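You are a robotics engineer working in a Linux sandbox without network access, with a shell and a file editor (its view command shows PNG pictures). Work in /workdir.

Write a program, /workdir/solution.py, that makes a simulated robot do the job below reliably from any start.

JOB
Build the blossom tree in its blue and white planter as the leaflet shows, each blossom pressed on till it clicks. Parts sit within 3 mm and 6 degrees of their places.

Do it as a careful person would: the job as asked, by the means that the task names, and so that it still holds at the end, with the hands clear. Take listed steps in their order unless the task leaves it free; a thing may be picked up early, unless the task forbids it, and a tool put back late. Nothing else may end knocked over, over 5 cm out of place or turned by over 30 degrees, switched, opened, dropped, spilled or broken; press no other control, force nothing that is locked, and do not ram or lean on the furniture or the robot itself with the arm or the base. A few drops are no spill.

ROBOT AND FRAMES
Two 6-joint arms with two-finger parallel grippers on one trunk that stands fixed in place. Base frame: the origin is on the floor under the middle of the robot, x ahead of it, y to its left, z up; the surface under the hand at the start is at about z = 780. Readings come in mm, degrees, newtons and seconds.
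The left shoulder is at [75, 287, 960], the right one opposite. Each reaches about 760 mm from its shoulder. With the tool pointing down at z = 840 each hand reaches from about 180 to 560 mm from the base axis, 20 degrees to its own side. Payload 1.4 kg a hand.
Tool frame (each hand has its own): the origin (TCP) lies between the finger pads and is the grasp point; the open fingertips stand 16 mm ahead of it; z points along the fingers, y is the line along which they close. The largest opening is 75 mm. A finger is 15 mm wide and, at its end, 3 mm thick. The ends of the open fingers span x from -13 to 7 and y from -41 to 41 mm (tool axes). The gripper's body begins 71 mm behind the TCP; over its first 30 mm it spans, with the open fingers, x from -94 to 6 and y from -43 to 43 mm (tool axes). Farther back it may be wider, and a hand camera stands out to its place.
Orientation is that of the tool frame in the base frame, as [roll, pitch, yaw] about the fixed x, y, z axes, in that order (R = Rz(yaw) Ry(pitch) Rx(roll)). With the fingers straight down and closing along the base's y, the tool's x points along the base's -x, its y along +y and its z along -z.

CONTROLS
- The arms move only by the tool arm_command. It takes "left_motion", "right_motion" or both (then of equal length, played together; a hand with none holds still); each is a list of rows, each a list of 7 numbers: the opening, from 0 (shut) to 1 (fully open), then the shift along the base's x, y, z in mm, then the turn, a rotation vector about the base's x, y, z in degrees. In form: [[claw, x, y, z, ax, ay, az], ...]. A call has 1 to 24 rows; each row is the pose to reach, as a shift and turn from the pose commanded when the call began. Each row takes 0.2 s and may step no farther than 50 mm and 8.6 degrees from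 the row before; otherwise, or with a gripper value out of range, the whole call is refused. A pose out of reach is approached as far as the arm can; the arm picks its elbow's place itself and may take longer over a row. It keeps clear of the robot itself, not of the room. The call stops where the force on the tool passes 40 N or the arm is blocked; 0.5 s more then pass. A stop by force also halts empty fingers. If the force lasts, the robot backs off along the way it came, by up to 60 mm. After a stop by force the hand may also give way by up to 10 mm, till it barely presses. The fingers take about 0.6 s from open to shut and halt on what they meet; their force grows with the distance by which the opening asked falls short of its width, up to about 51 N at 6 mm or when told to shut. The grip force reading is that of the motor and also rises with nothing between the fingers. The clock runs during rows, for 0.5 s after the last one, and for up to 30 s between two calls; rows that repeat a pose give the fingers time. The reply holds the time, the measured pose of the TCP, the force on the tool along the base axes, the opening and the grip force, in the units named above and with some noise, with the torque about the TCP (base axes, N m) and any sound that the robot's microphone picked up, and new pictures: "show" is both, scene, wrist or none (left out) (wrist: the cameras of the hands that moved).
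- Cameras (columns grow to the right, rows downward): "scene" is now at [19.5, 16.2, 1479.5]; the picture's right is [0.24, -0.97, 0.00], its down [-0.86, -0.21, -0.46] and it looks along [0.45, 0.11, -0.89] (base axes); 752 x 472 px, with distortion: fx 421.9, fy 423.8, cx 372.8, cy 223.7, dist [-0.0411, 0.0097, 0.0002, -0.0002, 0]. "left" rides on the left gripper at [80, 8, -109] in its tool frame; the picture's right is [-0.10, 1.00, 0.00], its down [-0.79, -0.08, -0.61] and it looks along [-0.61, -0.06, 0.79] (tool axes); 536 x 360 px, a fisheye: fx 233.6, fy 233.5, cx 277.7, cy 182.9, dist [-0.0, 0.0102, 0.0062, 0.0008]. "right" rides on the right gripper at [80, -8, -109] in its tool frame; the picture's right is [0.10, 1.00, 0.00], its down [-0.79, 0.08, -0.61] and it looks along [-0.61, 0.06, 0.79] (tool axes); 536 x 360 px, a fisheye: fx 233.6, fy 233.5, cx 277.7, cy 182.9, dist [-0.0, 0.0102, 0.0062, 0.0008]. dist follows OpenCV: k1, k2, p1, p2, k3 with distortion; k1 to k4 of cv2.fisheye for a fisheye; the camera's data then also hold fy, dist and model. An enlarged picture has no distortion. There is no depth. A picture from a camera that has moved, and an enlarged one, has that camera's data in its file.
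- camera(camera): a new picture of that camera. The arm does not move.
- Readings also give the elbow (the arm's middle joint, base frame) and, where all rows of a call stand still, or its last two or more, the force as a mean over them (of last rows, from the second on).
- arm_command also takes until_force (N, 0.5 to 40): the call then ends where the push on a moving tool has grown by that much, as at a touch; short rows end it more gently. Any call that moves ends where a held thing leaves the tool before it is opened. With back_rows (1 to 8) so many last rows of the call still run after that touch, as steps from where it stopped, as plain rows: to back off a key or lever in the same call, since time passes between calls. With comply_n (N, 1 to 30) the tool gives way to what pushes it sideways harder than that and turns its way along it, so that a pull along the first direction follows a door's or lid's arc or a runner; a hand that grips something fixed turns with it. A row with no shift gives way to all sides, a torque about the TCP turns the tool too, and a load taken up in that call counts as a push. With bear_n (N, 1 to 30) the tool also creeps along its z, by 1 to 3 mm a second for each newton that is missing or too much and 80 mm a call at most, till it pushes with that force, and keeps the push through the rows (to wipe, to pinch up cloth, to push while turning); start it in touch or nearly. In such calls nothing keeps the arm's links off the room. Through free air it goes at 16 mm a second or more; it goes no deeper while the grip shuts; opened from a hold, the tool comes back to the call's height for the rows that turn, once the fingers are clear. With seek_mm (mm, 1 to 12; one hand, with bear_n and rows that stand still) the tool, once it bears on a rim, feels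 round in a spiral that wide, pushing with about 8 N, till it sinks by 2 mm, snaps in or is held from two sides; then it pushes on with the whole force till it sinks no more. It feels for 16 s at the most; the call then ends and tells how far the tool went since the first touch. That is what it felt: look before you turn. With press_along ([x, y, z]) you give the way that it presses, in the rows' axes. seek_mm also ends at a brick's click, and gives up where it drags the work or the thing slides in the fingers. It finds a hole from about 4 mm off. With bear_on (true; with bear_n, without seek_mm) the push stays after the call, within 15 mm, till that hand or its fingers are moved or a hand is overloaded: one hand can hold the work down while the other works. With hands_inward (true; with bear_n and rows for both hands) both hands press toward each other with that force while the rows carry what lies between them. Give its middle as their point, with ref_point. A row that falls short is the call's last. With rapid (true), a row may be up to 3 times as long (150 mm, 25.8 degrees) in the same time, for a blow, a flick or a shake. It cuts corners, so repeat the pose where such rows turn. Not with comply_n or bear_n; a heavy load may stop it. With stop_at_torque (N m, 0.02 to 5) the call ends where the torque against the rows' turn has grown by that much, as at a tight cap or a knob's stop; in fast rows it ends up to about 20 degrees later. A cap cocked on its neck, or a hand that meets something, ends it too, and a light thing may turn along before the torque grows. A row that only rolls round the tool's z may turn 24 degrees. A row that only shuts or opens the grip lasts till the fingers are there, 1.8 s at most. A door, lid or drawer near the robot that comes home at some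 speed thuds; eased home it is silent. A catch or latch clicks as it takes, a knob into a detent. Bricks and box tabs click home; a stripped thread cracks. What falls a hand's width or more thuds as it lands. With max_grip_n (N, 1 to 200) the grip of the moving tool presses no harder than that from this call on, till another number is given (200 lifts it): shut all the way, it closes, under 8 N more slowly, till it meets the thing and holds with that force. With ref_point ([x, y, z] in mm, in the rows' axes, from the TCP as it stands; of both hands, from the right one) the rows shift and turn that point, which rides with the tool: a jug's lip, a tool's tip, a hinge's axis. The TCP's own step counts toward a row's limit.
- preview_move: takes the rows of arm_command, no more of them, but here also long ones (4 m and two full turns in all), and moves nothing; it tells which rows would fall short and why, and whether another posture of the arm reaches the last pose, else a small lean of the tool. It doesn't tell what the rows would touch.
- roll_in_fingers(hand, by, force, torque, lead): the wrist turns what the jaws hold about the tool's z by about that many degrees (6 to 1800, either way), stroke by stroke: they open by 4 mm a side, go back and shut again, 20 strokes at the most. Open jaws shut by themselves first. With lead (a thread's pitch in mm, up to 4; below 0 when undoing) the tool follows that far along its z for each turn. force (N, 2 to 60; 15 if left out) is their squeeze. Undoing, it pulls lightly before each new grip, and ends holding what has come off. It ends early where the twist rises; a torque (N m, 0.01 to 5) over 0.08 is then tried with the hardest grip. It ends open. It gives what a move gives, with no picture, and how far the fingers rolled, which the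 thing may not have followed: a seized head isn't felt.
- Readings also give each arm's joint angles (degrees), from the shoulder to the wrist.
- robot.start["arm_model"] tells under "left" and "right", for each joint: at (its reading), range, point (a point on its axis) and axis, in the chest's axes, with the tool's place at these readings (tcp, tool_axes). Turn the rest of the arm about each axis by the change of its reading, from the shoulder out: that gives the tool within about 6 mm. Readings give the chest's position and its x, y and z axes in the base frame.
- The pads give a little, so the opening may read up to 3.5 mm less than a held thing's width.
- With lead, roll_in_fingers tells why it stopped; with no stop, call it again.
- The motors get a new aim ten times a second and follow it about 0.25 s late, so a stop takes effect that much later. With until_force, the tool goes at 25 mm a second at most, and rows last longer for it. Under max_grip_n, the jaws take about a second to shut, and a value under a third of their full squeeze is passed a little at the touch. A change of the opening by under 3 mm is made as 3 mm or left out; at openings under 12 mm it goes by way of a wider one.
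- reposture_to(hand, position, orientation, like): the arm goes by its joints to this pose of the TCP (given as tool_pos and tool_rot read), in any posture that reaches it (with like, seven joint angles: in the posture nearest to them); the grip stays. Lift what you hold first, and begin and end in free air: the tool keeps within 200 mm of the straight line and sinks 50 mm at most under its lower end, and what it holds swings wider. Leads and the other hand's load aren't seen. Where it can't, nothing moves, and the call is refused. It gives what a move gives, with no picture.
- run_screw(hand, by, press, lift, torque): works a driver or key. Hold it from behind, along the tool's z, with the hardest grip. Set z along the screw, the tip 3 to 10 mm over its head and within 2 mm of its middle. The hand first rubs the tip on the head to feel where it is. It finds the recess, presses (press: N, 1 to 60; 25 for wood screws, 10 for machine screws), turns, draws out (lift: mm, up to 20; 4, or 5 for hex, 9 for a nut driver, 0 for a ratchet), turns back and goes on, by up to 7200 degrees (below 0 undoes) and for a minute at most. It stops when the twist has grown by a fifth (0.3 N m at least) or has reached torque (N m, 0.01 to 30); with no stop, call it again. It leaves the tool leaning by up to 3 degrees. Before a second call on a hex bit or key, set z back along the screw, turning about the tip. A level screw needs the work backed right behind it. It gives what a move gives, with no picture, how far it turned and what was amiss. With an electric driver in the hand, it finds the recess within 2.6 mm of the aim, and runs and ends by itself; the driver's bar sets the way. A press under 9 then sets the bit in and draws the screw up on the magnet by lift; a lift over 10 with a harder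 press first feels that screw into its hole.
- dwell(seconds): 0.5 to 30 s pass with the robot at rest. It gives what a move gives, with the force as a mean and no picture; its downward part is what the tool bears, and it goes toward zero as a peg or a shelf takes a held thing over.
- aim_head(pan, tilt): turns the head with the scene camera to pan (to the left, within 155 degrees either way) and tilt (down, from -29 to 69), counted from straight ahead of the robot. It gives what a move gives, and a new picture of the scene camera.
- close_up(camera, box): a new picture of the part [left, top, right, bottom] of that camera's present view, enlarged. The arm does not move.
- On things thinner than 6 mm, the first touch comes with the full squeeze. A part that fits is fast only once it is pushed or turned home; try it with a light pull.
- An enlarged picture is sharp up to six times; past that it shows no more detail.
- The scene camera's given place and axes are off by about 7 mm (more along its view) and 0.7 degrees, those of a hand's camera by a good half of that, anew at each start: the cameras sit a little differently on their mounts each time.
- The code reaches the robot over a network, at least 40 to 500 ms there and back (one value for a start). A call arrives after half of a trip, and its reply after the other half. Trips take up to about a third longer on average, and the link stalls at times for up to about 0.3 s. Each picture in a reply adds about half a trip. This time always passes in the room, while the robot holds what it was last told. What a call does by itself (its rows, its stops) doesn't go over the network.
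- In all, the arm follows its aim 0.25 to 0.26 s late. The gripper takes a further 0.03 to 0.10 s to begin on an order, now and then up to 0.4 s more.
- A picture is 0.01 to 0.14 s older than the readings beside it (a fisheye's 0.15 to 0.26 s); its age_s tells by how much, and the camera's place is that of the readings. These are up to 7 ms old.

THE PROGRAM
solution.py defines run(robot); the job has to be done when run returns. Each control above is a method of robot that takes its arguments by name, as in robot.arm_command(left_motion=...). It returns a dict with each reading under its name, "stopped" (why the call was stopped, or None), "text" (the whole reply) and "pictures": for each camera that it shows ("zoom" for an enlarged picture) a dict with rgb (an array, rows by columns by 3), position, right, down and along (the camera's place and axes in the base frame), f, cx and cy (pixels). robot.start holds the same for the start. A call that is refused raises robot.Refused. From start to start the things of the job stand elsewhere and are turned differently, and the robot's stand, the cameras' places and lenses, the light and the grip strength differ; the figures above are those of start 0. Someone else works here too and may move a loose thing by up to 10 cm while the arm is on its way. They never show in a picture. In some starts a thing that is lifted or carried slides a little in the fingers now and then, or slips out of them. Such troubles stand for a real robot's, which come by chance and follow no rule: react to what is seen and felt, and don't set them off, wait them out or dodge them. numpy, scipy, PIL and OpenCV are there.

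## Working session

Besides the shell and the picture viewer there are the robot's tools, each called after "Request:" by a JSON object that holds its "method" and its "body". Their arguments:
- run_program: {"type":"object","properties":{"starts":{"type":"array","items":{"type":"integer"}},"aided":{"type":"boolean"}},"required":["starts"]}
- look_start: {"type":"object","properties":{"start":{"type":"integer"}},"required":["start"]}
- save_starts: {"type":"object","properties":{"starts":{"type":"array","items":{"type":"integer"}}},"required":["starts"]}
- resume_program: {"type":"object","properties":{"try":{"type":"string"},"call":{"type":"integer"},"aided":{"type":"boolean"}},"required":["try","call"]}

Start 0 reads:
t: 0.0
left_tool_pos: [254.0, 103.8, 1016.4]
left_tool_rot: [179.9, 0.7, 179.4]
left_wrist_force: [1.2, 1.1, 0.2]
left_torque: [-0.01, -0.02, -0.04]
left_gripper_width: 74.9
left_grasp_force: 0.1
left_joint angles: [39.8, 8.1, 0.0, 87.5, 84.0, 90.5, 39.3]
left_elbow: [104.2, 263.0, 1220.9]
right_tool_pos: [306.0, -300.5, 1015.2]
right_tool_rot: [179.5, 0.3, -179.9]
right_wrist_force: [0.2, -0.1, -0.1]
right_torque: [0.05, 0.01, 0.0]
right_gripper_width: 74.9
right_grasp_force: 0.0
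right_joint angles: [-0.4, 4.1, 0.0, 92.3, 83.4, 89.5, -0.5]
right_elbow: [99.1, -300.0, 1223.1]
chest position: [-0.1, 0.0, 960.0]
chest axes: [[1.0, 0.0, 0.0], [0.0, 1.0, 0.0], [0.0, 0.0, 1.0]]
head pan, tilt: [13.9, 62.5]
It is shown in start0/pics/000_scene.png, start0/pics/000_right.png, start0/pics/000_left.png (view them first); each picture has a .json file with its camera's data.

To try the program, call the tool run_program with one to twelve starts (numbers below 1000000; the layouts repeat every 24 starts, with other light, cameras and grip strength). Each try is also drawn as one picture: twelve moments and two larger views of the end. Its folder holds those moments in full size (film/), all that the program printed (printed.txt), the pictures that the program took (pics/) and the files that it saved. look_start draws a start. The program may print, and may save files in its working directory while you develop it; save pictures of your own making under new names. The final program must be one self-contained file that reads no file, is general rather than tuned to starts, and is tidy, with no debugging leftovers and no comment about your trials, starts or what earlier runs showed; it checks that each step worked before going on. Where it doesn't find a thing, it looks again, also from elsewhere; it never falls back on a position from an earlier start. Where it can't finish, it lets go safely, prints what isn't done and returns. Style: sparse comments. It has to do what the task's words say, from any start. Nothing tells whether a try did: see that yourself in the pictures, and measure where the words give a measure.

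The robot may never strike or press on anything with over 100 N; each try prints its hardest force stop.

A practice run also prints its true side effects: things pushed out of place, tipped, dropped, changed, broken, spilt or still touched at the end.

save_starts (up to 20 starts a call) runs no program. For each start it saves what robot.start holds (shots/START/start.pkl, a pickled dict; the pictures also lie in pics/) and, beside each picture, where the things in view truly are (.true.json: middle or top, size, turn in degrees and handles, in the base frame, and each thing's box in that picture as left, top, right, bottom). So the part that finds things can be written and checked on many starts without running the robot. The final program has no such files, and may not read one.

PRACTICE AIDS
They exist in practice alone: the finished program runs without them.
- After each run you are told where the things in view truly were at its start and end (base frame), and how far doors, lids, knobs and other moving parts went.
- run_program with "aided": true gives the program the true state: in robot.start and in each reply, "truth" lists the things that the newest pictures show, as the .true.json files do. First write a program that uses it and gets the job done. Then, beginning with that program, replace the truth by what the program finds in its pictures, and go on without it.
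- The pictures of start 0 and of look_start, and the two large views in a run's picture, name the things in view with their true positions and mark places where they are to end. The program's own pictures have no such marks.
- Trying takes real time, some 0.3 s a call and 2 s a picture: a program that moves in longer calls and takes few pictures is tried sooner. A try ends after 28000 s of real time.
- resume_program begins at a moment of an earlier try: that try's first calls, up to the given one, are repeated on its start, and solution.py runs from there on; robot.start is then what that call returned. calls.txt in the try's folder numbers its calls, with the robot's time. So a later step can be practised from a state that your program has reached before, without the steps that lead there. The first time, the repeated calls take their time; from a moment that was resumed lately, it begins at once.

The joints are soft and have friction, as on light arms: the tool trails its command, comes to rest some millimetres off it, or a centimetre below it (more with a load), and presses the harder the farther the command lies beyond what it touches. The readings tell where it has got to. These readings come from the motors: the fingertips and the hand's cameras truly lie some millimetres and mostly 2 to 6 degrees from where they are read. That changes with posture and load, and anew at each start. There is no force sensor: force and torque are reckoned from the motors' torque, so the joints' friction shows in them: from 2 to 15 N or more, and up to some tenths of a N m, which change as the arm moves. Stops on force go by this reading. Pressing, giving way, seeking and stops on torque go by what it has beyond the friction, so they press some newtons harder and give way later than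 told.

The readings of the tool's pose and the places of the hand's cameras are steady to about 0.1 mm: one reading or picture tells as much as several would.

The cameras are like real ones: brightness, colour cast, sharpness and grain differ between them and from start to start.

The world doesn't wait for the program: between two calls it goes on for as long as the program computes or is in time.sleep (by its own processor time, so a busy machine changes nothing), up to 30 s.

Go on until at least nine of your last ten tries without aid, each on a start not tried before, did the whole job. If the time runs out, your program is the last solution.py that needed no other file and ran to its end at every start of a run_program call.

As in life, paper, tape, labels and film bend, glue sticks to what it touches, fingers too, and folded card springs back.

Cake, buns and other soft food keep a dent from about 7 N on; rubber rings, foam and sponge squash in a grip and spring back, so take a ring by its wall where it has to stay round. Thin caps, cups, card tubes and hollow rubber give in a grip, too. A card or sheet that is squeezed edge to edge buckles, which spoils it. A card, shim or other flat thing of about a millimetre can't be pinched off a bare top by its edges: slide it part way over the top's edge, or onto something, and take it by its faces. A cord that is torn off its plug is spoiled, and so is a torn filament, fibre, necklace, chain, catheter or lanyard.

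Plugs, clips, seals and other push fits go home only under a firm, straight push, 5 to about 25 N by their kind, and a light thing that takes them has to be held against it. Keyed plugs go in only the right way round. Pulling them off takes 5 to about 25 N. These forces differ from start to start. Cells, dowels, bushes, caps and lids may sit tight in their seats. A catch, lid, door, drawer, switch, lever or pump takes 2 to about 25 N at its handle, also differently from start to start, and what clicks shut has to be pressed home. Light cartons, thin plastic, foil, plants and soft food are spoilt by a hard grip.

```bash
cd /workdir; ls -laR . | head -50; nproc; free -g; python3 -c "import numpy, scipy, cv2, PIL; print(numpy.__version__, scipy.__version__, cv2.__version__, PIL.__version__)"; python3 --version; for f in start0/pics/*.json; do echo $f; cat $f; echo; done
```

```text
.:
total 16
drwxr-xr-x  4 agent agent 4096 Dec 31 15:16 .
drwxr-xr-x 22 root  root  4096 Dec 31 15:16 ..
drwxr-xr-x  2 agent agent 4096 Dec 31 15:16 pics
drwxr-xr-x  3 agent agent 4096 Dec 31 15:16 start0

./pics:
total 8
drwxr-xr-x 2 agent agent 4096 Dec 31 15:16 .
drwxr-xr-x 4 agent agent 4096 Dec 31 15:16 ..

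./start0:
total 12
drwxr-xr-x 3 agent agent 4096 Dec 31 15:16 .
drwxr-xr-x 4 agent agent 4096 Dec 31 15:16 ..
drwxr-xr-x 2 agent agent 4096 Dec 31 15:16 pics

./start0/pics:
total 1220
drwxr-xr-x 2 agent agent   4096 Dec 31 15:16 .
drwxr-xr-x 3 agent agent   4096 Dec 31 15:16 ..
-rw-r--r-- 1 agent agent    270 Jan  1  1970 000_left.json
-rw-r--r-- 1 agent agent 332332 Jan  1  1970 000_left.png
-rw-r--r-- 1 agent agent    266 Jan  1  1970 000_right.json
-rw-r--r-- 1 agent agent 327417 Jan  1  1970 000_right.png
-rw-r--r-- 1 agent agent    270 Jan  1  1970 000_scene.json
-rw-r--r-- 1 agent agent 561968 Jan  1  1970 000_scene.png
2
               total        used        free      shared  buff/cache   available
Mem:               3           0           3           0           0           3
Swap:              0           0           0
2.3.5 1.16.1 4.12.0 12.3.0
Python 3.13.15
start0/pics/000_left.json
{"position": [173.3, 112.2, 1125.1], "right": [0.1072, 0.9942, 0.0037], "down": [0.7793, -0.0863, 0.6207], "along": [0.6174, -0.0636, -0.7841], "f": 233.6, "cx": 277.7, "cy": 182.9, "fy": 233.5, "dist": [-0.0, 0.0102, 0.0062, 0.0008], "model": "fisheye", "age_s": 0.189}
start0/pics/000_right.json
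{"position": [225.6, -309.6, 1124.6], "right": [-0.1, 0.9949, 0.0094], "down": [0.7842, 0.0731, 0.6162], "along": [0.6124, 0.0689, -0.7875], "f": 233.6, "cx": 277.7, "cy": 182.9, "fy": 233.5, "dist": [-0.0, 0.0102, 0.0062, 0.0008], "model": "fisheye", "age_s": 0.22}
start0/pics/000_scene.json
{"position": [19.5, 16.2, 1479.5], "right": [0.241, -0.9705, 0.0], "down": [-0.8609, -0.2138, -0.4616], "along": [0.448, 0.1113, -0.8871], "f": 421.9, "cx": 372.8, "cy": 223.7, "fy": 423.8, "dist": [-0.0411, 0.0097, 0.0002, -0.0002, 0], "model": "radial", "age_s": 0.05}
```

View /workdir/start0/pics/000_scene.png

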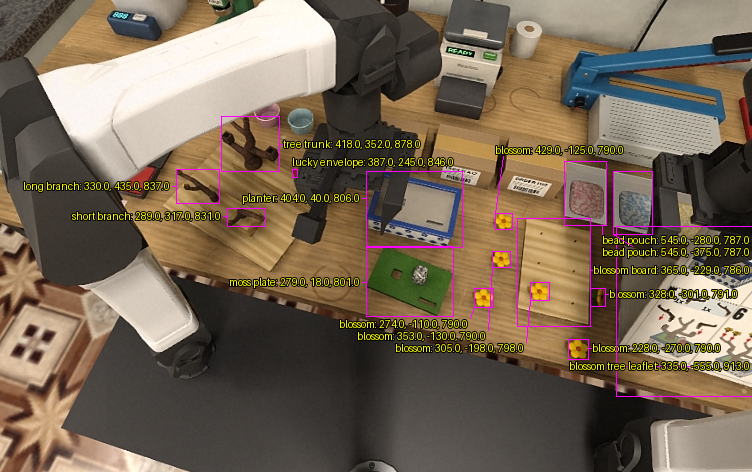

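View /workdir/start0/pics/000_right.png

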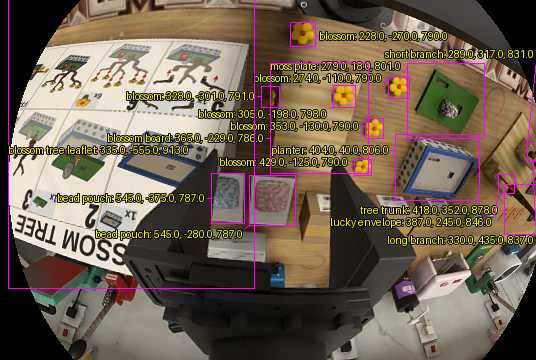

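View /workdir/start0/pics/000_left.png

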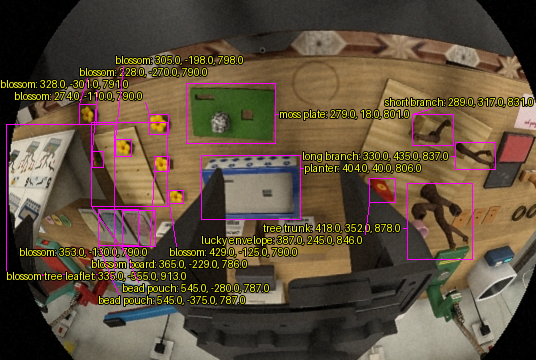

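Request:
{"method": "save_starts", "body": {"starts": [0,1,2,3,4,5,6,7,8,9,10,11]}}

```text
shots/0: start.pkl, pics/000_scene.true.json, pics/000_right.true.json, pics/000_left.true.json
shots/1: start.pkl, pics/000_scene.true.json, pics/000_right.true.json, pics/000_left.true.json
shots/2: start.pkl, pics/000_scene.true.json, pics/000_right.true.json, pics/000_left.true.json
shots/3: start.pkl, pics/000_scene.true.json, pics/000_right.true.json, pics/000_left.true.json
shots/4: start.pkl, pics/000_scene.true.json, pics/000_right.true.json, pics/000_left.true.json
shots/5: start.pkl, pics/000_scene.true.json, pics/000_right.true.json, pics/000_left.true.json
shots/6: start.pkl, pics/000_scene.true.json, pics/000_right.true.json, pics/000_left.true.json
shots/7: start.pkl, pics/000_scene.true.json, pics/000_right.true.json, pics/000_left.true.json
shots/8: start.pkl, pics/000_scene.true.json, pics/000_right.true.json, pics/000_left.true.json
shots/9: start.pkl, pics/000_scene.true.json, pics/000_right.true.json, pics/000_left.true.json
shots/10: start.pkl, pics/000_scene.true.json, pics/000_right.true.json, pics/000_left.true.json
shots/11: start.pkl, pics/000_scene.true.json, pics/000_right.true.json, pics/000_left.true.json
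```

Request:
{"method": "look_start", "body": {"start": 1}}

```text
t: 0.0
left_tool_pos: [294.0, 155.2, 1015.9]
left_tool_rot: [-179.3, 0.1, 179.4]
left_wrist_force: [-0.9, -0.4, 0.5]
left_torque: [0.01, 0.02, -0.01]
left_gripper_width: 75.0
left_grasp_force: 0.1
left_joint angles: [27.3, 9.2, 0.0, 86.4, 84.0, 89.5, 26.7]
left_elbow: [115.1, 271.1, 1221.0]
right_tool_pos: [260.4, -83.3, 1016.5]
right_tool_rot: [179.9, 0.5, -179.3]
right_wrist_force: [0.8, -0.1, -0.3]
right_torque: [0.01, -0.04, -0.03]
right_gripper_width: 75.0
right_grasp_force: 0.1
right_joint angles: [41.7, 12.2, 0.0, 82.7, 84.7, 90.2, 41.1]
right_elbow: [117.0, -250.0, 1218.0]
chest position: [-0.1, -0.0, 959.9]
chest axes: [[1.0, 0.0004, 0.0], [-0.0004, 1.0, 0.0], [0.0, 0.0, 1.0]]
head pan, tilt: [7.0, 57.6]
pictures: runs/002_start1/pics/000_scene.png, runs/002_start1/pics/000_right.png, runs/002_start1/pics/000_left.png
```

```bash
cd /workdir; cat shots/0/pics/000_scene.true.json; echo; python3 -c "
import pickle
s=pickle.load(open('shots/0/start.pkl','rb'))
for k,v in s.items():
    if k=='pictures':
        for c,p in v.items(): print(c,{a:(b if a!='rgb' else b.shape) for a,b in p.items()})
    else: print(k,':',v)
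"
```

```text
{"time_s": 0.0, "things": [{"name": "planter", "centre": [404.0, 40.0, 806.0], "size": [154.0, 104.0, 52.0], "yaw": -91.0, "tilt": 0, "foot_top_z": [780.0, 832.0], "box": [366, 171, 462, 247]}, {"name": "moss plate", "centre": [279.0, 18.0, 801.0], "size": [132.0, 82.0, 41.0], "yaw": -99.0, "tilt": 0, "foot_top_z": [780.0, 821.0], "box": [366, 246, 453, 316]}, {"name": "tree trunk", "centre": [418.0, 352.0, 878.0], "size": [126.0, 36.0, 176.0], "yaw": -106.0, "tilt": 0, "foot_top_z": [790.0, 965.0], "box": [221, 116, 279, 171]}, {"name": "lucky envelope", "centre": [387.0, 245.0, 846.0], "size": [28.0, 5.0, 56.0], "yaw": -106.0, "tilt": 0, "foot_top_z": [818.0, 874.0], "box": [292, 169, 297, 177]}, {"name": "long branch", "centre": [330.0, 435.0, 837.0], "size": [85.0, 34.0, 70.0], "yaw": -106.0, "tilt": 3, "foot_top_z": [800.0, 874.0], "box": [176, 169, 219, 203]}, {"name": "short branch", "centre": [289.0, 317.0, 831.0], "size": [61.0, 46.0, 56.0], "yaw": -106.0, "tilt": 2, "foot_top_z": [802.0, 860.0], "box": [227, 208, 265, 226]}, {"name": "blossom", "centre": [429.0, -125.0, 790.0], "size": [32.0, 30.0, 20.0], "yaw": 97.0, "tilt": 0, "foot_top_z": [780.0, 800.0], "box": [495, 213, 512, 229]}, {"name": "blossom", "centre": [274.0, -110.0, 790.0], "size": [32.0, 30.0, 20.0], "yaw": -65.0, "tilt": 0, "foot_top_z": [780.0, 800.0], "box": [474, 288, 493, 307]}, {"name": "blossom", "centre": [328.0, -301.0, 791.0], "size": [32.0, 30.0, 20.0], "yaw": 144.0, "tilt": 55, "foot_top_z": [767.0, 815.0], "box": [590, 288, 605, 306]}, {"name": "blossom", "centre": [228.0, -270.0, 790.0], "size": [32.0, 30.0, 20.0], "yaw": 151.0, "tilt": 0, "foot_top_z": [780.0, 800.0], "box": [568, 339, 588, 359]}, {"name": "blossom", "centre": [353.0, -130.0, 790.0], "size": [32.0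, 30.0, 20.0], "yaw": -105.0, "tilt": 0, "foot_top_z": [780.0, 800.0], "box": [492, 251, 510, 267]}, {"name": "blossom", "centre": [305.0, -198.0, 798.0], "size": [32.0, 30.0, 20.0], "yaw": 153.0, "tilt": 0, "foot_top_z": [788.0, 808.0], "box": [530, 282, 549, 300]}, {"name": "blossom board", "centre": [365.0, -229.0, 786.0], "size": [120.0, 180.0, 13.0], "yaw": -90.0, "tilt": 0, "foot_top_z": [780.0, 793.0], "box": [517, 218, 590, 326]}, {"name": "blossom tree leaflet", "centre": [335.0, -555.0, 913.0], "size": [420.0, 193.0, 265.0], "yaw": -94.0, "tilt": 0, "foot_top_z": [780.0, 1045.0], "box": [616, 226, 772, 396]}, {"name": "bead pouch", "centre": [545.0, -280.0, 787.0], "size": [80.0, 130.0, 14.0], "yaw": -90.0, "tilt": 0, "foot_top_z": [780.0, 794.0], "box": [564, 161, 606, 225]}, {"name": "bead pouch", "centre": [545.0, -375.0, 787.0], "size": [80.0, 130.0, 14.0], "yaw": -90.0, "tilt": 0, "foot_top_z": [780.0, 794.0], "box": [613, 171, 652, 234]}]}
stopped : None
text : t: 0.0
left_tool_pos: [254.0, 103.8, 1016.4]
left_tool_rot: [179.9, 0.7, 179.4]
left_wrist_force: [1.2, 1.1, 0.2]
left_torque: [-0.01, -0.02, -0.04]
left_gripper_width: 74.9
left_grasp_force: 0.1
left_joint angles: [39.8, 8.1, 0.0, 87.5, 84.0, 90.5, 39.3]
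left_elbow: [104.2, 263.0, 1220.9]
right_tool_pos: [306.0, -300.5, 1015.2]
right_tool_rot: [179.5, 0.3, -179.9]
right_wrist_force: [0.2, -0.1, -0.1]
right_torque: [0.05, 0.01, 0.0]
right_gripper_width: 74.9
right_grasp_force: 0.0
right_joint angles: [-0.4, 4.1, 0.0, 92.3, 83.4, 89.5, -0.5]
right_elbow: [99.1, -300.0, 1223.1]
chest position: [-0.1, 0.0, 960.0]
chest axes: [[1.0, 0.0, 0.0], [0.0, 1.0, 0.0], [0.0, 0.0, 1.0]]
head pan, tilt: [13.9, 62.5]
t : 0.0
left_tool_pos : [254.0, 103.8, 1016.4]
left_tool_rot : [179.9, 0.7, 179.4]
left_wrist_force : [1.2, 1.1, 0.2]
left_torque : [-0.01, -0.02, -0.04]
left_gripper_width : 74.9
left_grasp_force : 0.1
left_joint angles : [39.8, 8.1, 0.0, 87.5, 84.0, 90.5, 39.3]
left_elbow : [104.2, 263.0, 1220.9]
right_tool_pos : [306.0, -300.5, 1015.2]
right_tool_rot : [179.5, 0.3, -179.9]
right_wrist_force : [0.2, -0.1, -0.1]
right_torque : [0.05, 0.01, 0.0]
right_gripper_width : 74.9
right_grasp_force : 0.0
right_joint angles : [-0.4, 4.1, 0.0, 92.3, 83.4, 89.5, -0.5]
right_elbow : [99.1, -300.0, 1223.1]
chest position : [-0.1, 0.0, 960.0]
chest axes : [[1.0, 0.0, 0.0], [0.0, 1.0, 0.0], [0.0, 0.0, 1.0]]
head pan, tilt : [13.9, 62.5]
scene {'position': array([  19.5,   16.2, 1479.5]), 'right': array([ 0.241 , -0.9705,  0.    ]), 'down': array([-0.8609, -0.2138, -0.4616]), 'along': array([ 0.448 ,  0.1113, -0.8871]), 'f': 421.9, 'cx': 372.8, 'cy': 223.7, 'fy': 423.8, 'dist': array([-0.0411,  0.0097,  0.0002, -0.0002,  0.    ]), 'model': 'radial', 'age_s': 0.05, 'rgb': (472, 752, 3)}
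right {'position': array([ 225.6, -309.6, 1124.6]), 'right': array([-0.1   ,  0.9949,  0.0094]), 'down': array([0.7842, 0.0731, 0.6162]), 'along': array([ 0.6124,  0.0689, -0.7875]), 'f': 233.6, 'cx': 277.7, 'cy': 182.9, 'fy': 233.5, 'dist': array([-0.    ,  0.0102,  0.0062,  0.0008]), 'model': 'fisheye', 'age_s': 0.22, 'rgb': (360, 536, 3)}
left {'position': array([ 173.3,  112.2, 1125.1]), 'right': array([0.1072, 0.9942, 0.0037]), 'down': array([ 0.7793, -0.0863,  0.6207]), 'along': array([ 0.6174, -0.0636, -0.7841]), 'f': 233.6, 'cx': 277.7, 'cy': 182.9, 'fy': 233.5, 'dist': array([-0.    ,  0.0102,  0.0062,  0.0008]), 'model': 'fisheye', 'age_s': 0.189, 'rgb': (360, 536, 3)}
arm_model : {'left': {'at': [39.85, 8.12, 0.0, 87.49, 83.97, 90.53, 39.26], 'range': [[-148.0, 173.0], [-88.0, 118.0], [0.0, 0.0], [2.0, 175.0], [-88.0, 88.0], [2.0, 178.0], [-118.0, 118.0]], 'point': [[60.0, 300.0, -40.9], [75.3, 287.2, 0.0], [75.3, 287.2, 0.0], [104.0, 263.3, 261.4], [295.7, 103.3, 297.1], [326.4, 77.6, 223.4], [296.5, 103.0, 187.8]], 'axis': [[0.0, 0.0, -1.0], [0.6408, 0.7677, 0.0], [0.0, 0.0, 0.0], [0.6408, 0.7677, 0.0], [0.6408, 0.7677, 0.0], [0.7677, -0.6407, 0.0073], [-0.0116, -0.0025, 0.9999]], 'slides': [False, False, False, False, False, False, False], 'tcp': [254.0, 103.8, 56.3], 'tool_axes': [[-0.9999, 0.0102, -0.0116], [0.0101, 0.9999, 0.0026], [0.0116, 0.0025, -0.9999]]}, 'right': {'at': [-0.42, 4.05, 0.0, 92.31, 83.36, 89.46, -0.52], 'range': [[-148.0, 173.0], [-88.0, 118.0], [0.0, 0.0], [2.0, 175.0], [-88.0, 88.0], [2.0, 178.0], [-118.0, 118.0]], 'point': [[60.0, -300.0, -40.9], [80.0, -300.1, 0.0], [80.0, -300.1, 0.0], [98.7, -300.3, 263.3], [348.8, -302.1, 295.8], [388.7, -302.4, 222.0], [349.3, -301.8, 186.5]], 'axis': [[0.0, 0.0, 1.0], [0.0073, 1.0, 0.0], [0.0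, 0.0, 0.0], [0.0073, 1.0, 0.0], [0.0073, 1.0, 0.0], [-1.0, 0.0073, -0.0048], [0.0048, 0.0094, -0.9999]], 'slides': [False, False, False, False, False, False, False], 'tcp': [306.0, -300.6, 55.3], 'tool_axes': [[-1.0, -0.0018, -0.0048], [-0.0019, 1.0, 0.0094], [0.0048, 0.0094, -0.9999]]}}
```

View /workdir/runs/002_start1/pics/000_scene.png

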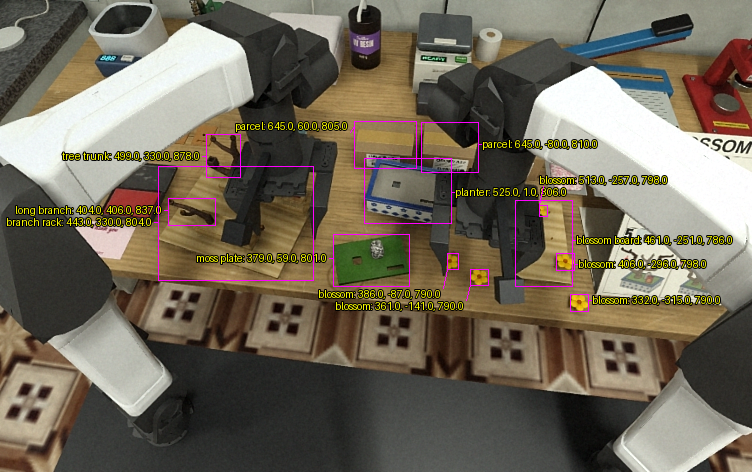

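Request:
{"method": "save_starts", "body": {"starts": [12,13,14,15,16,17,18,19,20,21,22,23]}}

```text
shots/12: start.pkl, pics/000_scene.true.json, pics/000_right.true.json, pics/000_left.true.json
shots/13: start.pkl, pics/000_scene.true.json, pics/000_right.true.json, pics/000_left.true.json
shots/14: start.pkl, pics/000_scene.true.json, pics/000_right.true.json, pics/000_left.true.json
shots/15: start.pkl, pics/000_scene.true.json, pics/000_right.true.json, pics/000_left.true.json
shots/16: start.pkl, pics/000_scene.true.json, pics/000_right.true.json, pics/000_left.true.json
shots/17: start.pkl, pics/000_scene.true.json, pics/000_right.true.json, pics/000_left.true.json
shots/18: start.pkl, pics/000_scene.true.json, pics/000_right.true.json, pics/000_left.true.json
shots/19: start.pkl, pics/000_scene.true.json, pics/000_right.true.json, pics/000_left.true.json
shots/20: start.pkl, pics/000_scene.true.json, pics/000_right.true.json, pics/000_left.true.json
shots/21: start.pkl, pics/000_scene.true.json, pics/000_right.true.json, pics/000_left.true.json
shots/22: start.pkl, pics/000_scene.true.json, pics/000_right.true.json, pics/000_left.true.json
shots/23: start.pkl, pics/000_scene.true.json, pics/000_right.true.json, pics/000_left.true.json
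```

```bash
cd /workdir; cat > summ.py <<'E'
import json,glob,sys
for s in range(24):
    th={}
    for c in ['scene','left','right']:
        try: d=json.load(open(f'shots/{s}/pics/000_{c}.true.json'))
        except: continue
        for t in d['things']:
            th[(t['name'],tuple(t['centre']))]=t
    print('---',s)
    for k in sorted(th):
        t=th[k]
        print('  ',t['name'],t['centre'],t['size'],t['yaw'],t['tilt'],t['foot_top_z'],{a:b for a,b in t.items() if a not in('name','centre','size','yaw','tilt','foot_top_z','box')} or '')
E
python3 summ.py | head -150
```

```text
--- 0
   bead pouch [545.0, -375.0, 787.0] [80.0, 130.0, 14.0] -90.0 0 [780.0, 794.0] 
   bead pouch [545.0, -280.0, 787.0] [80.0, 130.0, 14.0] -90.0 0 [780.0, 794.0] 
   blossom [228.0, -270.0, 790.0] [32.0, 30.0, 20.0] 151.0 0 [780.0, 800.0] 
   blossom [274.0, -110.0, 790.0] [32.0, 30.0, 20.0] -65.0 0 [780.0, 800.0] 
   blossom [305.0, -198.0, 798.0] [32.0, 30.0, 20.0] 153.0 0 [788.0, 808.0] 
   blossom [328.0, -301.0, 791.0] [32.0, 30.0, 20.0] 144.0 55 [767.0, 815.0] 
   blossom [353.0, -130.0, 790.0] [32.0, 30.0, 20.0] -105.0 0 [780.0, 800.0] 
   blossom [429.0, -125.0, 790.0] [32.0, 30.0, 20.0] 97.0 0 [780.0, 800.0] 
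   blossom board [365.0, -229.0, 786.0] [120.0, 180.0, 13.0] -90.0 0 [780.0, 793.0] 
   blossom tree leaflet [335.0, -555.0, 913.0] [420.0, 193.0, 265.0] -94.0 0 [780.0, 1045.0] 
   long branch [330.0, 435.0, 837.0] [85.0, 34.0, 70.0] -106.0 3 [800.0, 874.0] 
   lucky envelope [387.0, 245.0, 846.0] [28.0, 5.0, 56.0] -106.0 0 [818.0, 874.0] 
   moss plate [279.0, 18.0, 801.0] [132.0, 82.0, 41.0] -99.0 0 [780.0, 821.0] 
   planter [404.0, 40.0, 806.0] [154.0, 104.0, 52.0] -91.0 0 [780.0, 832.0] 
   short branch [289.0, 317.0, 831.0] [61.0, 46.0, 56.0] -106.0 2 [802.0, 860.0] 
   tree trunk [418.0, 352.0, 878.0] [126.0, 36.0, 176.0] -106.0 0 [790.0, 965.0] 
--- 1
   blossom [332.0, -315.0, 790.0] [32.0, 30.0, 20.0] -179.0 0 [780.0, 800.0] 
   blossom [361.0, -141.0, 790.0] [32.0, 30.0, 20.0] 99.0 0 [780.0, 800.0] 
   blossom [386.0, -87.0, 790.0] [32.0, 30.0, 20.0] 91.0 0 [780.0, 800.0] 
   blossom [406.0, -296.0, 798.0] [32.0, 30.0, 20.0] 59.0 0 [788.0, 808.0] 
   blossom [495.0, -147.0, 790.0] [32.0, 30.0, 20.0] 35.0 0 [780.0, 800.0] 
   blossom [513.0, -257.0, 798.0] [32.0, 30.0, 20.0] 177.0 0 [788.0, 808.0] 
   blossom board [461.0, -251.0, 786.0] [120.0, 180.0, 13.0] -90.0 0 [780.0, 793.0] 
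   branch rack [443.0, 330.0, 804.0] [260.0, 200.0, 48.0] -102.0 0 [780.0, 828.0] 
   long branch [404.0, 406.0, 837.0] [85.0, 34.0, 70.0] -102.0 3 [800.0, 874.0] 
   lucky envelope [477.0, 221.0, 846.0] [28.0, 5.0, 56.0] -102.0 0 [818.0, 874.0] 
   moss plate [379.0, 59.0, 801.0] [132.0, 82.0, 41.0] -73.0 0 [780.0, 821.0] 
   parcel [645.0, -80.0, 810.0] [120.0, 90.0, 60.0] -90.0 0 [780.0, 840.0] 
   parcel [645.0, 60.0, 805.0] [120.0, 90.0, 50.0] -90.0 0 [780.0, 830.0] 
   planter [525.0, 1.0, 806.0] [154.0, 104.0, 52.0] -96.0 0 [780.0, 832.0] 
   short branch [373.0, 284.0, 831.0] [61.0, 46.0, 56.0] -102.0 2 [802.0, 860.0] 
   tree trunk [499.0, 330.0, 878.0] [126.0, 36.0, 176.0] -102.0 0 [790.0, 965.0] 
--- 2
   bead pouch [545.0, -280.0, 787.0] [80.0, 130.0, 14.0] -90.0 0 [780.0, 794.0] 
   blossom [228.0, -266.0, 790.0] [32.0, 30.0, 20.0] 21.0 0 [780.0, 800.0] 
   blossom [234.0, -73.0, 790.0] [32.0, 30.0, 20.0] 76.0 0 [780.0, 800.0] 
   blossom [245.0, -128.0, 790.0] [32.0, 30.0, 20.0] 177.0 0 [780.0, 800.0] 
   blossom [301.0, -72.0, 790.0] [32.0, 30.0, 20.0] 12.0 0 [780.0, 800.0] 
   blossom [369.0, -253.0, 798.0] [32.0, 30.0, 20.0] 127.0 0 [788.0, 808.0] 
   blossom [393.0, -116.0, 790.0] [32.0, 30.0, 20.0] 146.0 0 [780.0, 800.0] 
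   blossom board [349.0, -220.0, 786.0] [120.0, 180.0, 13.0] -86.0 0 [780.0, 793.0] 
   blossom tree leaflet [331.0, -527.0, 913.0] [420.0, 193.0, 265.0] -90.0 0 [780.0, 1045.0] 
   branch rack [319.0, 329.0, 804.0] [260.0, 200.0, 48.0] -90.0 0 [780.0, 828.0] 
   long branch [266.0, 395.0, 837.0] [85.0, 34.0, 70.0] -90.0 3 [800.0, 874.0] 
   lucky envelope [373.0, 228.0, 846.0] [28.0, 5.0, 56.0] -90.0 0 [818.0, 874.0] 
   moss plate [267.0, 43.0, 801.0] [132.0, 82.0, 41.0] -111.0 0 [780.0, 821.0] 
   planter [406.0, 18.0, 806.0] [154.0, 104.0, 52.0] -92.0 0 [780.0, 832.0] 
   short branch [259.0, 271.0, 831.0] [61.0, 46.0, 56.0] -90.0 2 [802.0, 860.0] 
   tree trunk [374.0, 339.0, 878.0] [126.0, 36.0, 176.0] -90.0 0 [790.0, 965.0] 
--- 3
   blossom [394.0, -313.0, 798.0] [32.0, 30.0, 20.0] 103.0 0 [788.0, 808.0] 
   blossom [425.0, -248.0, 798.0] [32.0, 30.0, 20.0] 144.0 0 [788.0, 808.0] 
   blossom [436.0, -151.0, 790.0] [32.0, 30.0, 20.0] 170.0 0 [780.0, 800.0] 
   blossom [498.0, -240.0, 798.0] [32.0, 30.0, 20.0] -129.0 0 [788.0, 808.0] 
   blossom [540.0, -311.0, 798.0] [32.0, 30.0, 20.0] -145.0 0 [788.0, 808.0] 
   blossom [551.0, -213.0, 798.0] [32.0, 30.0, 20.0] -129.0 0 [788.0, 808.0] 
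   blossom board [478.0, -276.0, 786.0] [120.0, 180.0, 13.0] -81.0 0 [780.0, 793.0] 
   blossom tree leaflet [499.0, -591.0, 913.0] [420.0, 193.0, 265.0] -94.0 0 [780.0, 1045.0] 
   long branch [494.0, 401.0, 837.0] [85.0, 34.0, 70.0] -91.0 3 [800.0, 874.0] 
   lucky envelope [598.0, 232.0, 846.0] [28.0, 5.0, 56.0] -91.0 0 [818.0, 874.0] 
   moss plate [424.0, -25.0, 801.0] [132.0, 82.0, 41.0] -85.0 0 [780.0, 821.0] 
   planter [560.0, -8.0, 806.0] [154.0, 104.0, 52.0] -96.0 0 [780.0, 832.0] 
   short branch [485.0, 276.0, 831.0] [61.0, 46.0, 56.0] -91.0 2 [802.0, 860.0] 
   tree trunk [601.0, 343.0, 878.0] [126.0, 36.0, 176.0] -91.0 0 [790.0, 965.0] 
--- 4
   blossom [218.0, -314.0, 790.0] [32.0, 30.0, 20.0] 104.0 0 [780.0, 800.0] 
   blossom [276.0, -277.0, 798.0] [32.0, 30.0, 20.0] -178.0 0 [788.0, 808.0] 
   blossom [307.0, 63.0, 790.0] [32.0, 30.0, 20.0] -4.0 0 [780.0, 800.0] 
   blossom [328.0, -170.0, 790.0] [32.0, 30.0, 20.0] -108.0 0 [780.0, 800.0] 
   blossom [393.0, -161.0, 790.0] [32.0, 30.0, 20.0] 138.0 0 [780.0, 800.0] 
   blossom [438.0, -313.0, 798.0] [32.0, 30.0, 20.0] 57.0 0 [788.0, 808.0] 
   blossom board [362.0, -268.0, 786.0] [120.0, 180.0, 13.0] -89.0 0 [780.0, 793.0] 
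   branch rack [358.0, 234.0, 804.0] [260.0, 200.0, 48.0] -85.0 0 [780.0, 828.0] 
   long branch [299.0, 295.0, 837.0] [85.0, 34.0, 70.0] -85.0 3 [800.0, 874.0] 
   lucky envelope [421.0, 139.0, 846.0] [28.0, 5.0, 56.0] -85.0 0 [818.0, 874.0] 
   moss plate [284.0, -44.0, 801.0] [132.0, 82.0, 41.0] -92.0 0 [780.0, 821.0] 
   parcel [545.0, -210.0, 815.0] [110.0, 80.0, 70.0] -90.0 0 [780.0, 850.0] 
   parcel [545.0, -80.0, 810.0] [120.0, 90.0, 60.0] -90.0 0 [780.0, 840.0] 
   planter [410.0, -30.0, 806.0] [154.0, 104.0, 52.0] -101.0 0 [780.0, 832.0] 
   short branch [304.0, 170.0, 831.0] [61.0, 46.0, 56.0] -85.0 2 [802.0, 860.0] 
   tree trunk [412.0, 249.0, 878.0] [126.0, 36.0, 176.0] -85.0 0 [790.0, 965.0] 
--- 5
   blossom [226.0, -272.0, 790.0] [32.0, 30.0, 20.0] 4.0 0 [780.0, 800.0] 
   blossom [276.0, -151.0, 790.0] [32.0, 30.0, 20.0] 121.0 0 [780.0, 800.0] 
   blossom [324.0, -265.0, 798.0] [32.0, 30.0, 20.0] 5.0 0 [788.0, 808.0] 
   blossom [371.0, -134.0, 790.0] [32.0, 30.0, 20.0] 125.0 0 [780.0, 800.0] 
   blossom [398.0, -289.0, 798.0] [32.0, 30.0, 20.0] 88.0 0 [788.0, 808.0] 
   blossom [435.0, -128.0, 790.0] [32.0, 30.0, 20.0] -133.0 0 [780.0, 800.0] 
   blossom board [345.0, -255.0, 786.0] [120.0, 180.0, 13.0] -90.0 0 [780.0, 793.0] 
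   branch rack [371.0, 323.0, 804.0] [260.0, 200.0, 48.0] -100.0 0 [780.0, 828.0] 
   long branch [329.0, 398.0, 837.0] [85.0, 34.0, 70.0] -100.0 3 [800.0, 874.0] 
   lucky envelope [408.0, 216.0, 846.0] [28.0, 5.0, 56.0] -100.0 0 [818.0, 874.0] 
   moss plate [268.0, -32.0, 801.0] [132.0, 82.0, 41.0] -81.0 0 [780.0, 821.0] 
   parcel [545.0, -80.0, 810.0] [120.0, 90.0, 60.0] -90.0 0 [780.0, 840.0] 
   parcel [545.0, 60.0, 805.0] [120.0, 90.0, 50.0] -90.0 0 [780.0, 830.0] 
   planter [412.0, 16.0, 806.0] [154.0, 104.0, 52.0] 73.0 0 [780.0, 832.0] 
   short branch [303.0, 276.0, 831.0] [61.0, 46.0, 56.0] -100.0 2 [802.0, 860.0] 
   tree trunk [427.0, 325.0, 878.0] [126.0, 36.0, 176.0] -100.0 0 [790.0, 965.0] 
--- 6
   blossom [235.0, -303.0, 790.0] [32.0, 30.0, 20.0] 85.0 0 [780.0, 800.0] 
   blossom [293.0, -229.0, 798.0] [32.0, 30.0, 20.0] -50.0 0 [788.0, 808.0] 
   blossom [391.0, -214.0, 798.0] [32.0, 30.0, 20.0] 72.0 0 [788.0, 808.0] 
   blossom [409.0, -155.0, 790.0] [32.0, 30.0, 20.0] -15.0 0 [780.0, 800.0] 
   blossom [417.0, 129.0, 790.0] [32.0, 30.0, 20.0] 22.0 0 [780.0, 800.0] 
   blossom [470.0, -219.0, 790.0] [32.0, 30.0, 20.0] 166.0 0 [780.0, 800.0] 
   blossom board [345.0, -255.0, 786.0] [120.0, 180.0, 13.0] -90.0 0 [780.0, 793.0] 
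   blossom tree leaflet [334.0, -547.0, 913.0] [420.0, 193.0, 265.0] -89.0 0 [780.0, 1045.0] 
   branch rack [347.0, 326.0, 804.0] [260.0, 200.0, 48.0] -96.0 0 [780.0, 828.0] 
   long branch [302.0, 397.0, 837.0] [85.0, 34.0, 70.0] -96.0 3 [800.0, 874.0] 
   lucky envelope [391.0, 220.0, 846.0] [28.0, 5.0, 56.0] -96.0 0 [818.0, 874.0] 
   moss plate [285.0, -72.0, 801.0] [132.0, 82.0, 41.0] -98.0 0 [780.0, 821.0] 
   parcel [545.0, -210.0, 815.0] [110.0, 80.0, 70.0] -90.0 0 [780.0, 850.0] 
   planter [422.0, -23.0, 806.0] [154.0, 104.0, 52.0] -87.0 0 [780.0, 832.0] 
   short branch [282.0, 274.0, 831.0] [61.0, 46.0, 56.0] -96.0 2 [802.0, 860.0] 
   tree trunk [403.0, 331.0, 878.0] [126.0, 36.0, 176.0] -96.0 0 [790.0, 965.0] 
--- 7
   blossom [348.0, -126.0, 790.0] [32.0, 30.0, 20.0] 56.0 0 [780.0, 800.0] 
   blossom [368.0, -263.0, 798.0] [32.0, 30.0, 20.0] -133.0 0 [788.0, 808.0] 
   blossom [448.0, -304.0, 798.0] [32.0, 30.0, 20.0] -116.0 0 [788.0, 808.0] 
   blossom [492.0, -210.0, 798.0] [32.0, 30.0, 20.0] 89.0 0 [788.0, 808.0] 
   blossom [492.0, -166.0, 790.0] [32.0, 30.0, 20.0] -88.0 0 [780.0, 800.0] 
   blossom [507.0, -308.0, 798.0] [32.0, 30.0, 20.0] 127.0 0 [788.0, 808.0] 
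   blossom board [445.0, -273.0, 786.0] [120.0, 180.0, 13.0] -84.0 0 [780.0, 793.0] 
   branch rack [461.0, 306.0, 804.0] [260.0, 200.0, 48.0] -82.0 0 [780.0, 828.0] 
   long branch [399.0, 364.0, 837.0] [85.0, 34.0, 70.0] -82.0 3 [800.0, 874.0] 
   lucky envelope [529.0, 214.0, 846.0] [28.0, 5.0, 56.0] -82.0 0 [818.0, 874.0] 
   moss plate [382.0, -15.0, 801.0] [132.0, 82.0, 41.0] -80.0 0 [780.0, 821.0] 
   parcel [645.0, -210.0, 815.0] [110.0, 80.0, 70.0] -90.0 0 [780.0, 850.0] 
   parcel [645.0, -80.0, 810.0] [120.0, 90.0, 60.0] -90.0 0 [780.0, 840.0] 
   planter [519.0, -6.0, 806.0] [154.0, 104.0, 52.0] -95.0 0 [780.0, 832.0] 
   short branch [410.0, 240.0, 831.0] [61.0, 46.0, 56.0] -82.0 2 [802.0, 860.0] 
   tree trunk [514.0, 324.0, 878.0] [126.0, 36.0, 176.0] -82.0 0 [790.0, 965.0] 
--- 8
   blossom [268.0, -243.0, 790.0] [32.0, 30.0, 20.0] -174.0 0 [780.0, 800.0] 
   blossom [272.0, 120.0, 790.0] [32.0, 30.0, 20.0] -106.0 0 [780.0, 800.0] 
   blossom [274.0, -188.0, 790.0] [32.0, 30.0, 20.0] 160.0 0 [780.0, 800.0] 
   blossom [289.0, -293.0, 791.0] [32.0, 30.0, 20.0] 148.0 54 [769.0, 813.0] 
   blossom [415.0, -255.0, 798.0] [32.0, 30.0, 20.0] 29.0 0 [788.0, 808.0] 
   blossom [490.0, -152.0, 790.0] [32.0, 30.0, 20.0] 71.0 0 [780.0, 800.0] 
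   blossom board [395.0, -255.0, 786.0] [120.0, 180.0, 13.0] -90.0 0 [780.0, 793.0] 
   branch rack [419.0, 306.0, 804.0] [260.0, 200.0, 48.0] -99.0 0 [780.0, 828.0] 
   long branch [377.0, 379.0, 837.0] [85.0, 34.0, 70.0] -99.0 3 [800.0, 874.0] 
   lucky envelope [458.0, 198.0, 846.0] [28.0, 5.0, 56.0] -99.0 0 [818.0, 874.0] 
   moss plate [317.0, -61.0, 801.0] [132.0, 82.0, 41.0] -96.0 0 [780.0, 821.0] 
   parcel [595.0, -80.0, 810.0] [120.0, 90.0, 60.0] -90.0 0 [780.0, 840.0] 
   parcel [595.0, 60.0, 805.0] [120.0, 90.0, 50.0] -90.0 0 [780.0, 830.0] 
   planter [455.0, -21.0, 806.0] [154.0, 104.0, 52.0] -100.0 0 [780.0, 832.0] 
   short branch [352.0, 257.0, 831.0] [61.0, 46.0, 56.0] -99.0 2 [802.0, 860.0] Traceback (most recent call last):
  File "/workdir/summ.py", line 12, in <module>
    print('  ',t['name'],t['centre'],t['size'],t['yaw'],t['tilt'],t['foot_top_z'],{a:b for a,b in t.items() if a not in('name','centre','size','yaw','tilt','foot_top_z','box')} or '')
    ~~~~~^^^^^^^^^^^^^^^^^^^^^^^^^^^^^^^^^^^^^^^^^^^^^^^^^^^^^^^^^^^^^^^^^^^^^^^^^^^^^^^^^^^^^^^^^^^^^^^^^^^^^^^^^^^^^^^^^^^^^^^^^^^^^^^^^^^^^^^^^^^^^^^^^^^^^^^^^^^^^^^^^^^^^^^^^^^^^^
BrokenPipeError: [Errno 32] Broken pipe
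```

```bash
cd /workdir; cat > summ2.py <<'E'
import json,glob,sys
for s in range(24):
    th={}
    for c in ['scene','left','right']:
        try: d=json.load(open(f'shots/{s}/pics/000_{c}.true.json'))
        except: continue
        for t in d['things']:
            th[(t['name'],tuple(t['centre']))]=t
    o=[]
    for k in sorted(th):
        t=th[k]
        n=t['name']
        if n in('planter','moss plate','tree trunk','blossom tree leaflet'):
            o.append(f"{n.split()[-1][:5]}({t['centre'][0]:.0f},{t['centre'][1]:.0f},{t['yaw']:.0f})")
    b=[f"({t['centre'][0]:.0f},{t['centre'][1]:.0f}{'*' if t['centre'][2]>795 else ''}{' T%d'%t['tilt'] if t['tilt'] else ''})" for t in th.values() if t['name']=='blossom']
    print(s,' '.join(o),' '.join(b))
E
python3 summ2.py
cat > solution.py <<'E'
import numpy as np
from PIL import Image
def run(robot):
    r=robot.aim_head(pan=-60,tilt=45)
    print(r['text'])
    r=robot.close_up(camera='scene',box=[200,100,560,400])
    print(r['text'], r.keys(), {k:(v if k!='rgb' else v.shape) for k,v in r['pictures']['zoom'].items()})
E
```

```text
0 leafl(335,-555,-94) plate(279,18,-99) plant(404,40,-91) trunk(418,352,-106) (429,-125) (274,-110) (328,-301 T55) (228,-270) (353,-130) (305,-198*)
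1 plate(379,59,-73) plant(525,1,-96) trunk(499,330,-102) (386,-87) (406,-296*) (332,-315) (495,-147) (361,-141) (513,-257*)
2 leafl(331,-527,-90) plate(267,43,-111) plant(406,18,-92) trunk(374,339,-90) (301,-72) (228,-266) (245,-128) (234,-73) (393,-116) (369,-253*)
3 leafl(499,-591,-94) plate(424,-25,-85) plant(560,-8,-96) trunk(601,343,-91) (540,-311*) (394,-313*) (425,-248*) (498,-240*) (551,-213*) (436,-151)
4 plate(284,-44,-92) plant(410,-30,-101) trunk(412,249,-85) (307,63) (328,-170) (438,-313*) (218,-314) (276,-277*) (393,-161)
5 plate(268,-32,-81) plant(412,16,73) trunk(427,325,-100) (324,-265*) (371,-134) (398,-289*) (435,-128) (226,-272) (276,-151)
6 leafl(334,-547,-89) plate(285,-72,-98) plant(422,-23,-87) trunk(403,331,-96) (417,129) (235,-303) (409,-155) (391,-214*) (470,-219) (293,-229*)
7 plate(382,-15,-80) plant(519,-6,-95) trunk(514,324,-82) (492,-210*) (368,-263*) (507,-308*) (448,-304*) (492,-166) (348,-126)
8 plate(317,-61,-96) plant(455,-21,-100) trunk(475,308,-99) (272,120) (268,-243) (274,-188) (490,-152) (289,-293 T54) (415,-255*)
9 plate(284,19,-91) plant(410,-26,-97) trunk(431,313,-101) (225,-219) (364,-253*) (436,-292*) (397,-152) (223,-114) (313,-157)
10 leafl(399,-515,-86) plate(325,113,88) plant(445,62,94) trunk(477,347,-91) (465,-59) (385,-243*) (403,-98) (258,-181) (469,-117) (473,-256*)
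11 leafl(442,-461,-83) plate(403,120,-103) plant(532,93,-90) trunk(498,365,-101) (386,-194*) (352,-24) (333,-148) (506,-149*) (573,-112) (433,-44)
12 plate(263,-50,-90) plant(399,-81,96) trunk(440,311,-75) (324,-308*) (472,-197) (395,62) (428,-291*) (226,-314) (205,-220)
13 plate(357,77,-85) plant(473,12,-88) trunk(484,351,-89) (333,-126) (296,-48) (294,-249*) (491,-111) (503,-171) (406,-252*)
14 plate(274,146,5) plant(418,101,-89) trunk(402,479,-101) (270,-168*) (471,-100) (369,-19) (336,-180*) (330,260) (299,16)
15 plate(464,-52,170) plant(483,108,88) trunk(548,388,-86) (323,-178) (453,-245*) (449,-156*) (385,102) (389,193) (310,-3)
16 plate(330,-40,-90) plant(467,-56,-87) trunk(447,256,-84) (340,63) (272,-147) (438,-211*) (430,-313*) (497,-205) (322,-308*)
17 plate(293,-55,-90) plant(403,-40,-91) trunk(413,313,-84) (449,-166) (237,-293*) (375,90) (351,-273*) (249,-168) (358,-155)
18 plate(330,-73,-86) plant(468,-121,-78) trunk(473,295,-82) (365,45) (329,-351*) (459,94) (269,-326) (422,-259*) (337,-183)
19 leafl(324,-586,-87) plate(289,-33,-99) plant(417,-13,-94) trunk(383,309,-86) (292,-123 T180) (220,-139) (348,-190*) (463,-238) (274,-285*) (333,-281*)
20 plate(281,73,-91) plant(402,34,-84) trunk(426,450,-82) (289,-56) (468,-147) (312,185) (272,-207*) (452,-88) (234,-33)
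21 leafl(420,-566,-92) plate(392,-49,-90) plant(509,-3,-90) trunk(493,255,-96) (512,-119) (304,-236) (366,-305*) (439,-153) (556,-205) (543,-321 T57)
22 plate(253,13,79) plant(405,97,-67) trunk(402,385,-85) (452,-237 T55) (287,-96) (305,-223*) (222,-228) (262,151) (439,-34)
23 plate(377,13,-91) plant(507,18,-98) trunk(500,374,-96) (365,159) (472,-116) (454,194) (474,-266*) (392,-108) (548,-156)
```

Request:
{"method": "run_program", "body": {"starts": [1]}}

```text
start 1: the program ran to its end; ended at 3 s after 2 calls; force stops 0; side effects: none; picture: runs/004_start1/film.png
truly, at the start (base frame, mm): planter middle [525.0, 1.0, 806.0], turned -96.0 degrees; moss plate middle [379.0, 59.0, 801.0], turned -73.0 degrees; tree trunk middle [499.0, 330.0, 878.0], turned -102.0 degrees; lucky envelope middle [477.0, 221.0, 846.0], turned -102.0 degrees; long branch middle [404.0, 406.0, 837.0], turned -102.0 degrees; short branch middle [373.0, 284.0, 831.0], turned -102.0 degrees; blossom middle [386.0, -87.0, 790.0], turned 91.0 degrees; blossom middle [406.0, -296.0, 798.0], turned 59.0 degrees; blossom middle [332.0, -315.0, 790.0], turned -179.0 degrees; blossom middle [495.0, -147.0, 790.0], turned 35.0 degrees; blossom middle [361.0, -141.0, 790.0], turned 99.0 degrees; blossom middle [513.0, -257.0, 798.0], turned 177.0 degrees; branch rack middle [443.0, 330.0, 804.0], turned -102.0 degrees; blossom board middle [461.0, -251.0, 786.0], turned -90.0 degrees; parcel middle [645.0, 60.0, 805.0], turned -90.0 degrees; parcel middle [645.0, -80.0, 810.0], turned -90.0 degrees
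truly, at the end (base frame, mm): planter middle [525.0, 1.0, 806.0], turned -96.0 degrees; moss plate middle [379.0, 59.0, 801.0], turned -73.0 degrees; tree trunk middle [499.0, 330.0, 878.0], turned -102.0 degrees; lucky envelope middle [477.0, 221.0, 846.0], turned -102.0 degrees; long branch middle [404.0, 406.0, 837.0], turned -102.0 degrees; short branch middle [373.0, 284.0, 831.0], turned -102.0 degrees; blossom middle [386.0, -87.0, 790.0], turned 91.0 degrees; blossom middle [406.0, -296.0, 798.0], turned 59.0 degrees; blossom middle [332.0, -315.0, 790.0], turned -179.0 degrees; blossom middle [495.0, -147.0, 790.0], turned 35.0 degrees; blossom middle [361.0, -141.0, 790.0], turned 99.0 degrees; blossom middle [513.0, -257.0, 798.0], turned 177.0 degrees; branch rack middle [443.0, 330.0, 804.0], turned -102.0 degrees; blossom board middle [461.0, -251.0, 786.0], turned -90.0 degrees; parcel middle [645.0, 60.0, 805.0], turned -90.0 degrees; parcel middle [645.0, -80.0, 810.0], turned -90.0 degrees
t: 2.0
left_tool_pos: [294.1, 155.1, 1015.9]
left_tool_rot: [-179.3, 0.1, 179.4]
left_wrist_force: [0.1, 0.0, -0.2]
left_torque: [0.02, 0.07, -0.01]
left_gripper_width: 75.0
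left_grasp_force: 0.1
left_joint angles: [27.3, 9.2, 0.0, 86.4, 84.0, 89.4, 26.7]
left_elbow: [115.1, 271.1, 1221.0]
right_tool_pos: [260.3, -83.3, 1016.5]
right_tool_rot: [179.9, 0.5, -179.3]
right_wrist_force: [0.7, 0.3, -0.4]
right_torque: [-0.01, 0.01, -0.02]
right_gripper_width: 75.0
right_grasp_force: 0.1
right_joint angles: [41.7, 12.2, 0.0, 82.7, 84.7, 90.2, 41.1]
right_elbow: [116.0, -250.0, 1218.0]
chest position: [-0.1, -0.0, 959.9]
chest axes: [[1.0, 0.0, 0.0], [0.0, 1.0, 0.0], [0.0, 0.0, 1.0]]
head pan, tilt: [-60.0, 44.9]
1.56 times; it has an f, cx and cy of its own dict_keys(['stopped', 'text', '1.56 times; it has an f, cx and cy of its own', 'pictures']) {'position': array([  -2.4,  -75.5, 1503.3]), 'right': array([-0.8662, -0.4997,  0.    ]), 'down': array([-0.353 ,  0.6119, -0.7078]), 'along': array([ 0.3537, -0.6131, -0.7064]), 'f': 659.5, 'cx': 364.3, 'cy': 194.1, 'age_s': 0.042, 'rgb': (472, 752, 3)}
```

```bash
cd /workdir; ls -R runs/004_start1; cat runs/004_start1/calls.txt
```

```text
runs/004_start1:
calls.txt
film
film.png
pics
printed.txt
solution.py

runs/004_start1/film:
00_0s.png
01_0s.png
02_0s.png
03_2s.png
04_2s.png
05_2s.png
06_2s.png
07_2s.png
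08_2s.png
09_3s.png
10_3s.png
11_3s.png

runs/004_start1/pics:
000_left.json
000_left.png
000_right.json
000_right.png
000_scene.json
000_scene.png
001_scene.json
001_scene.png
002_zoom.json
002_zoom.png
1 2.0 s aim_head
2 2.6 s close_up
```

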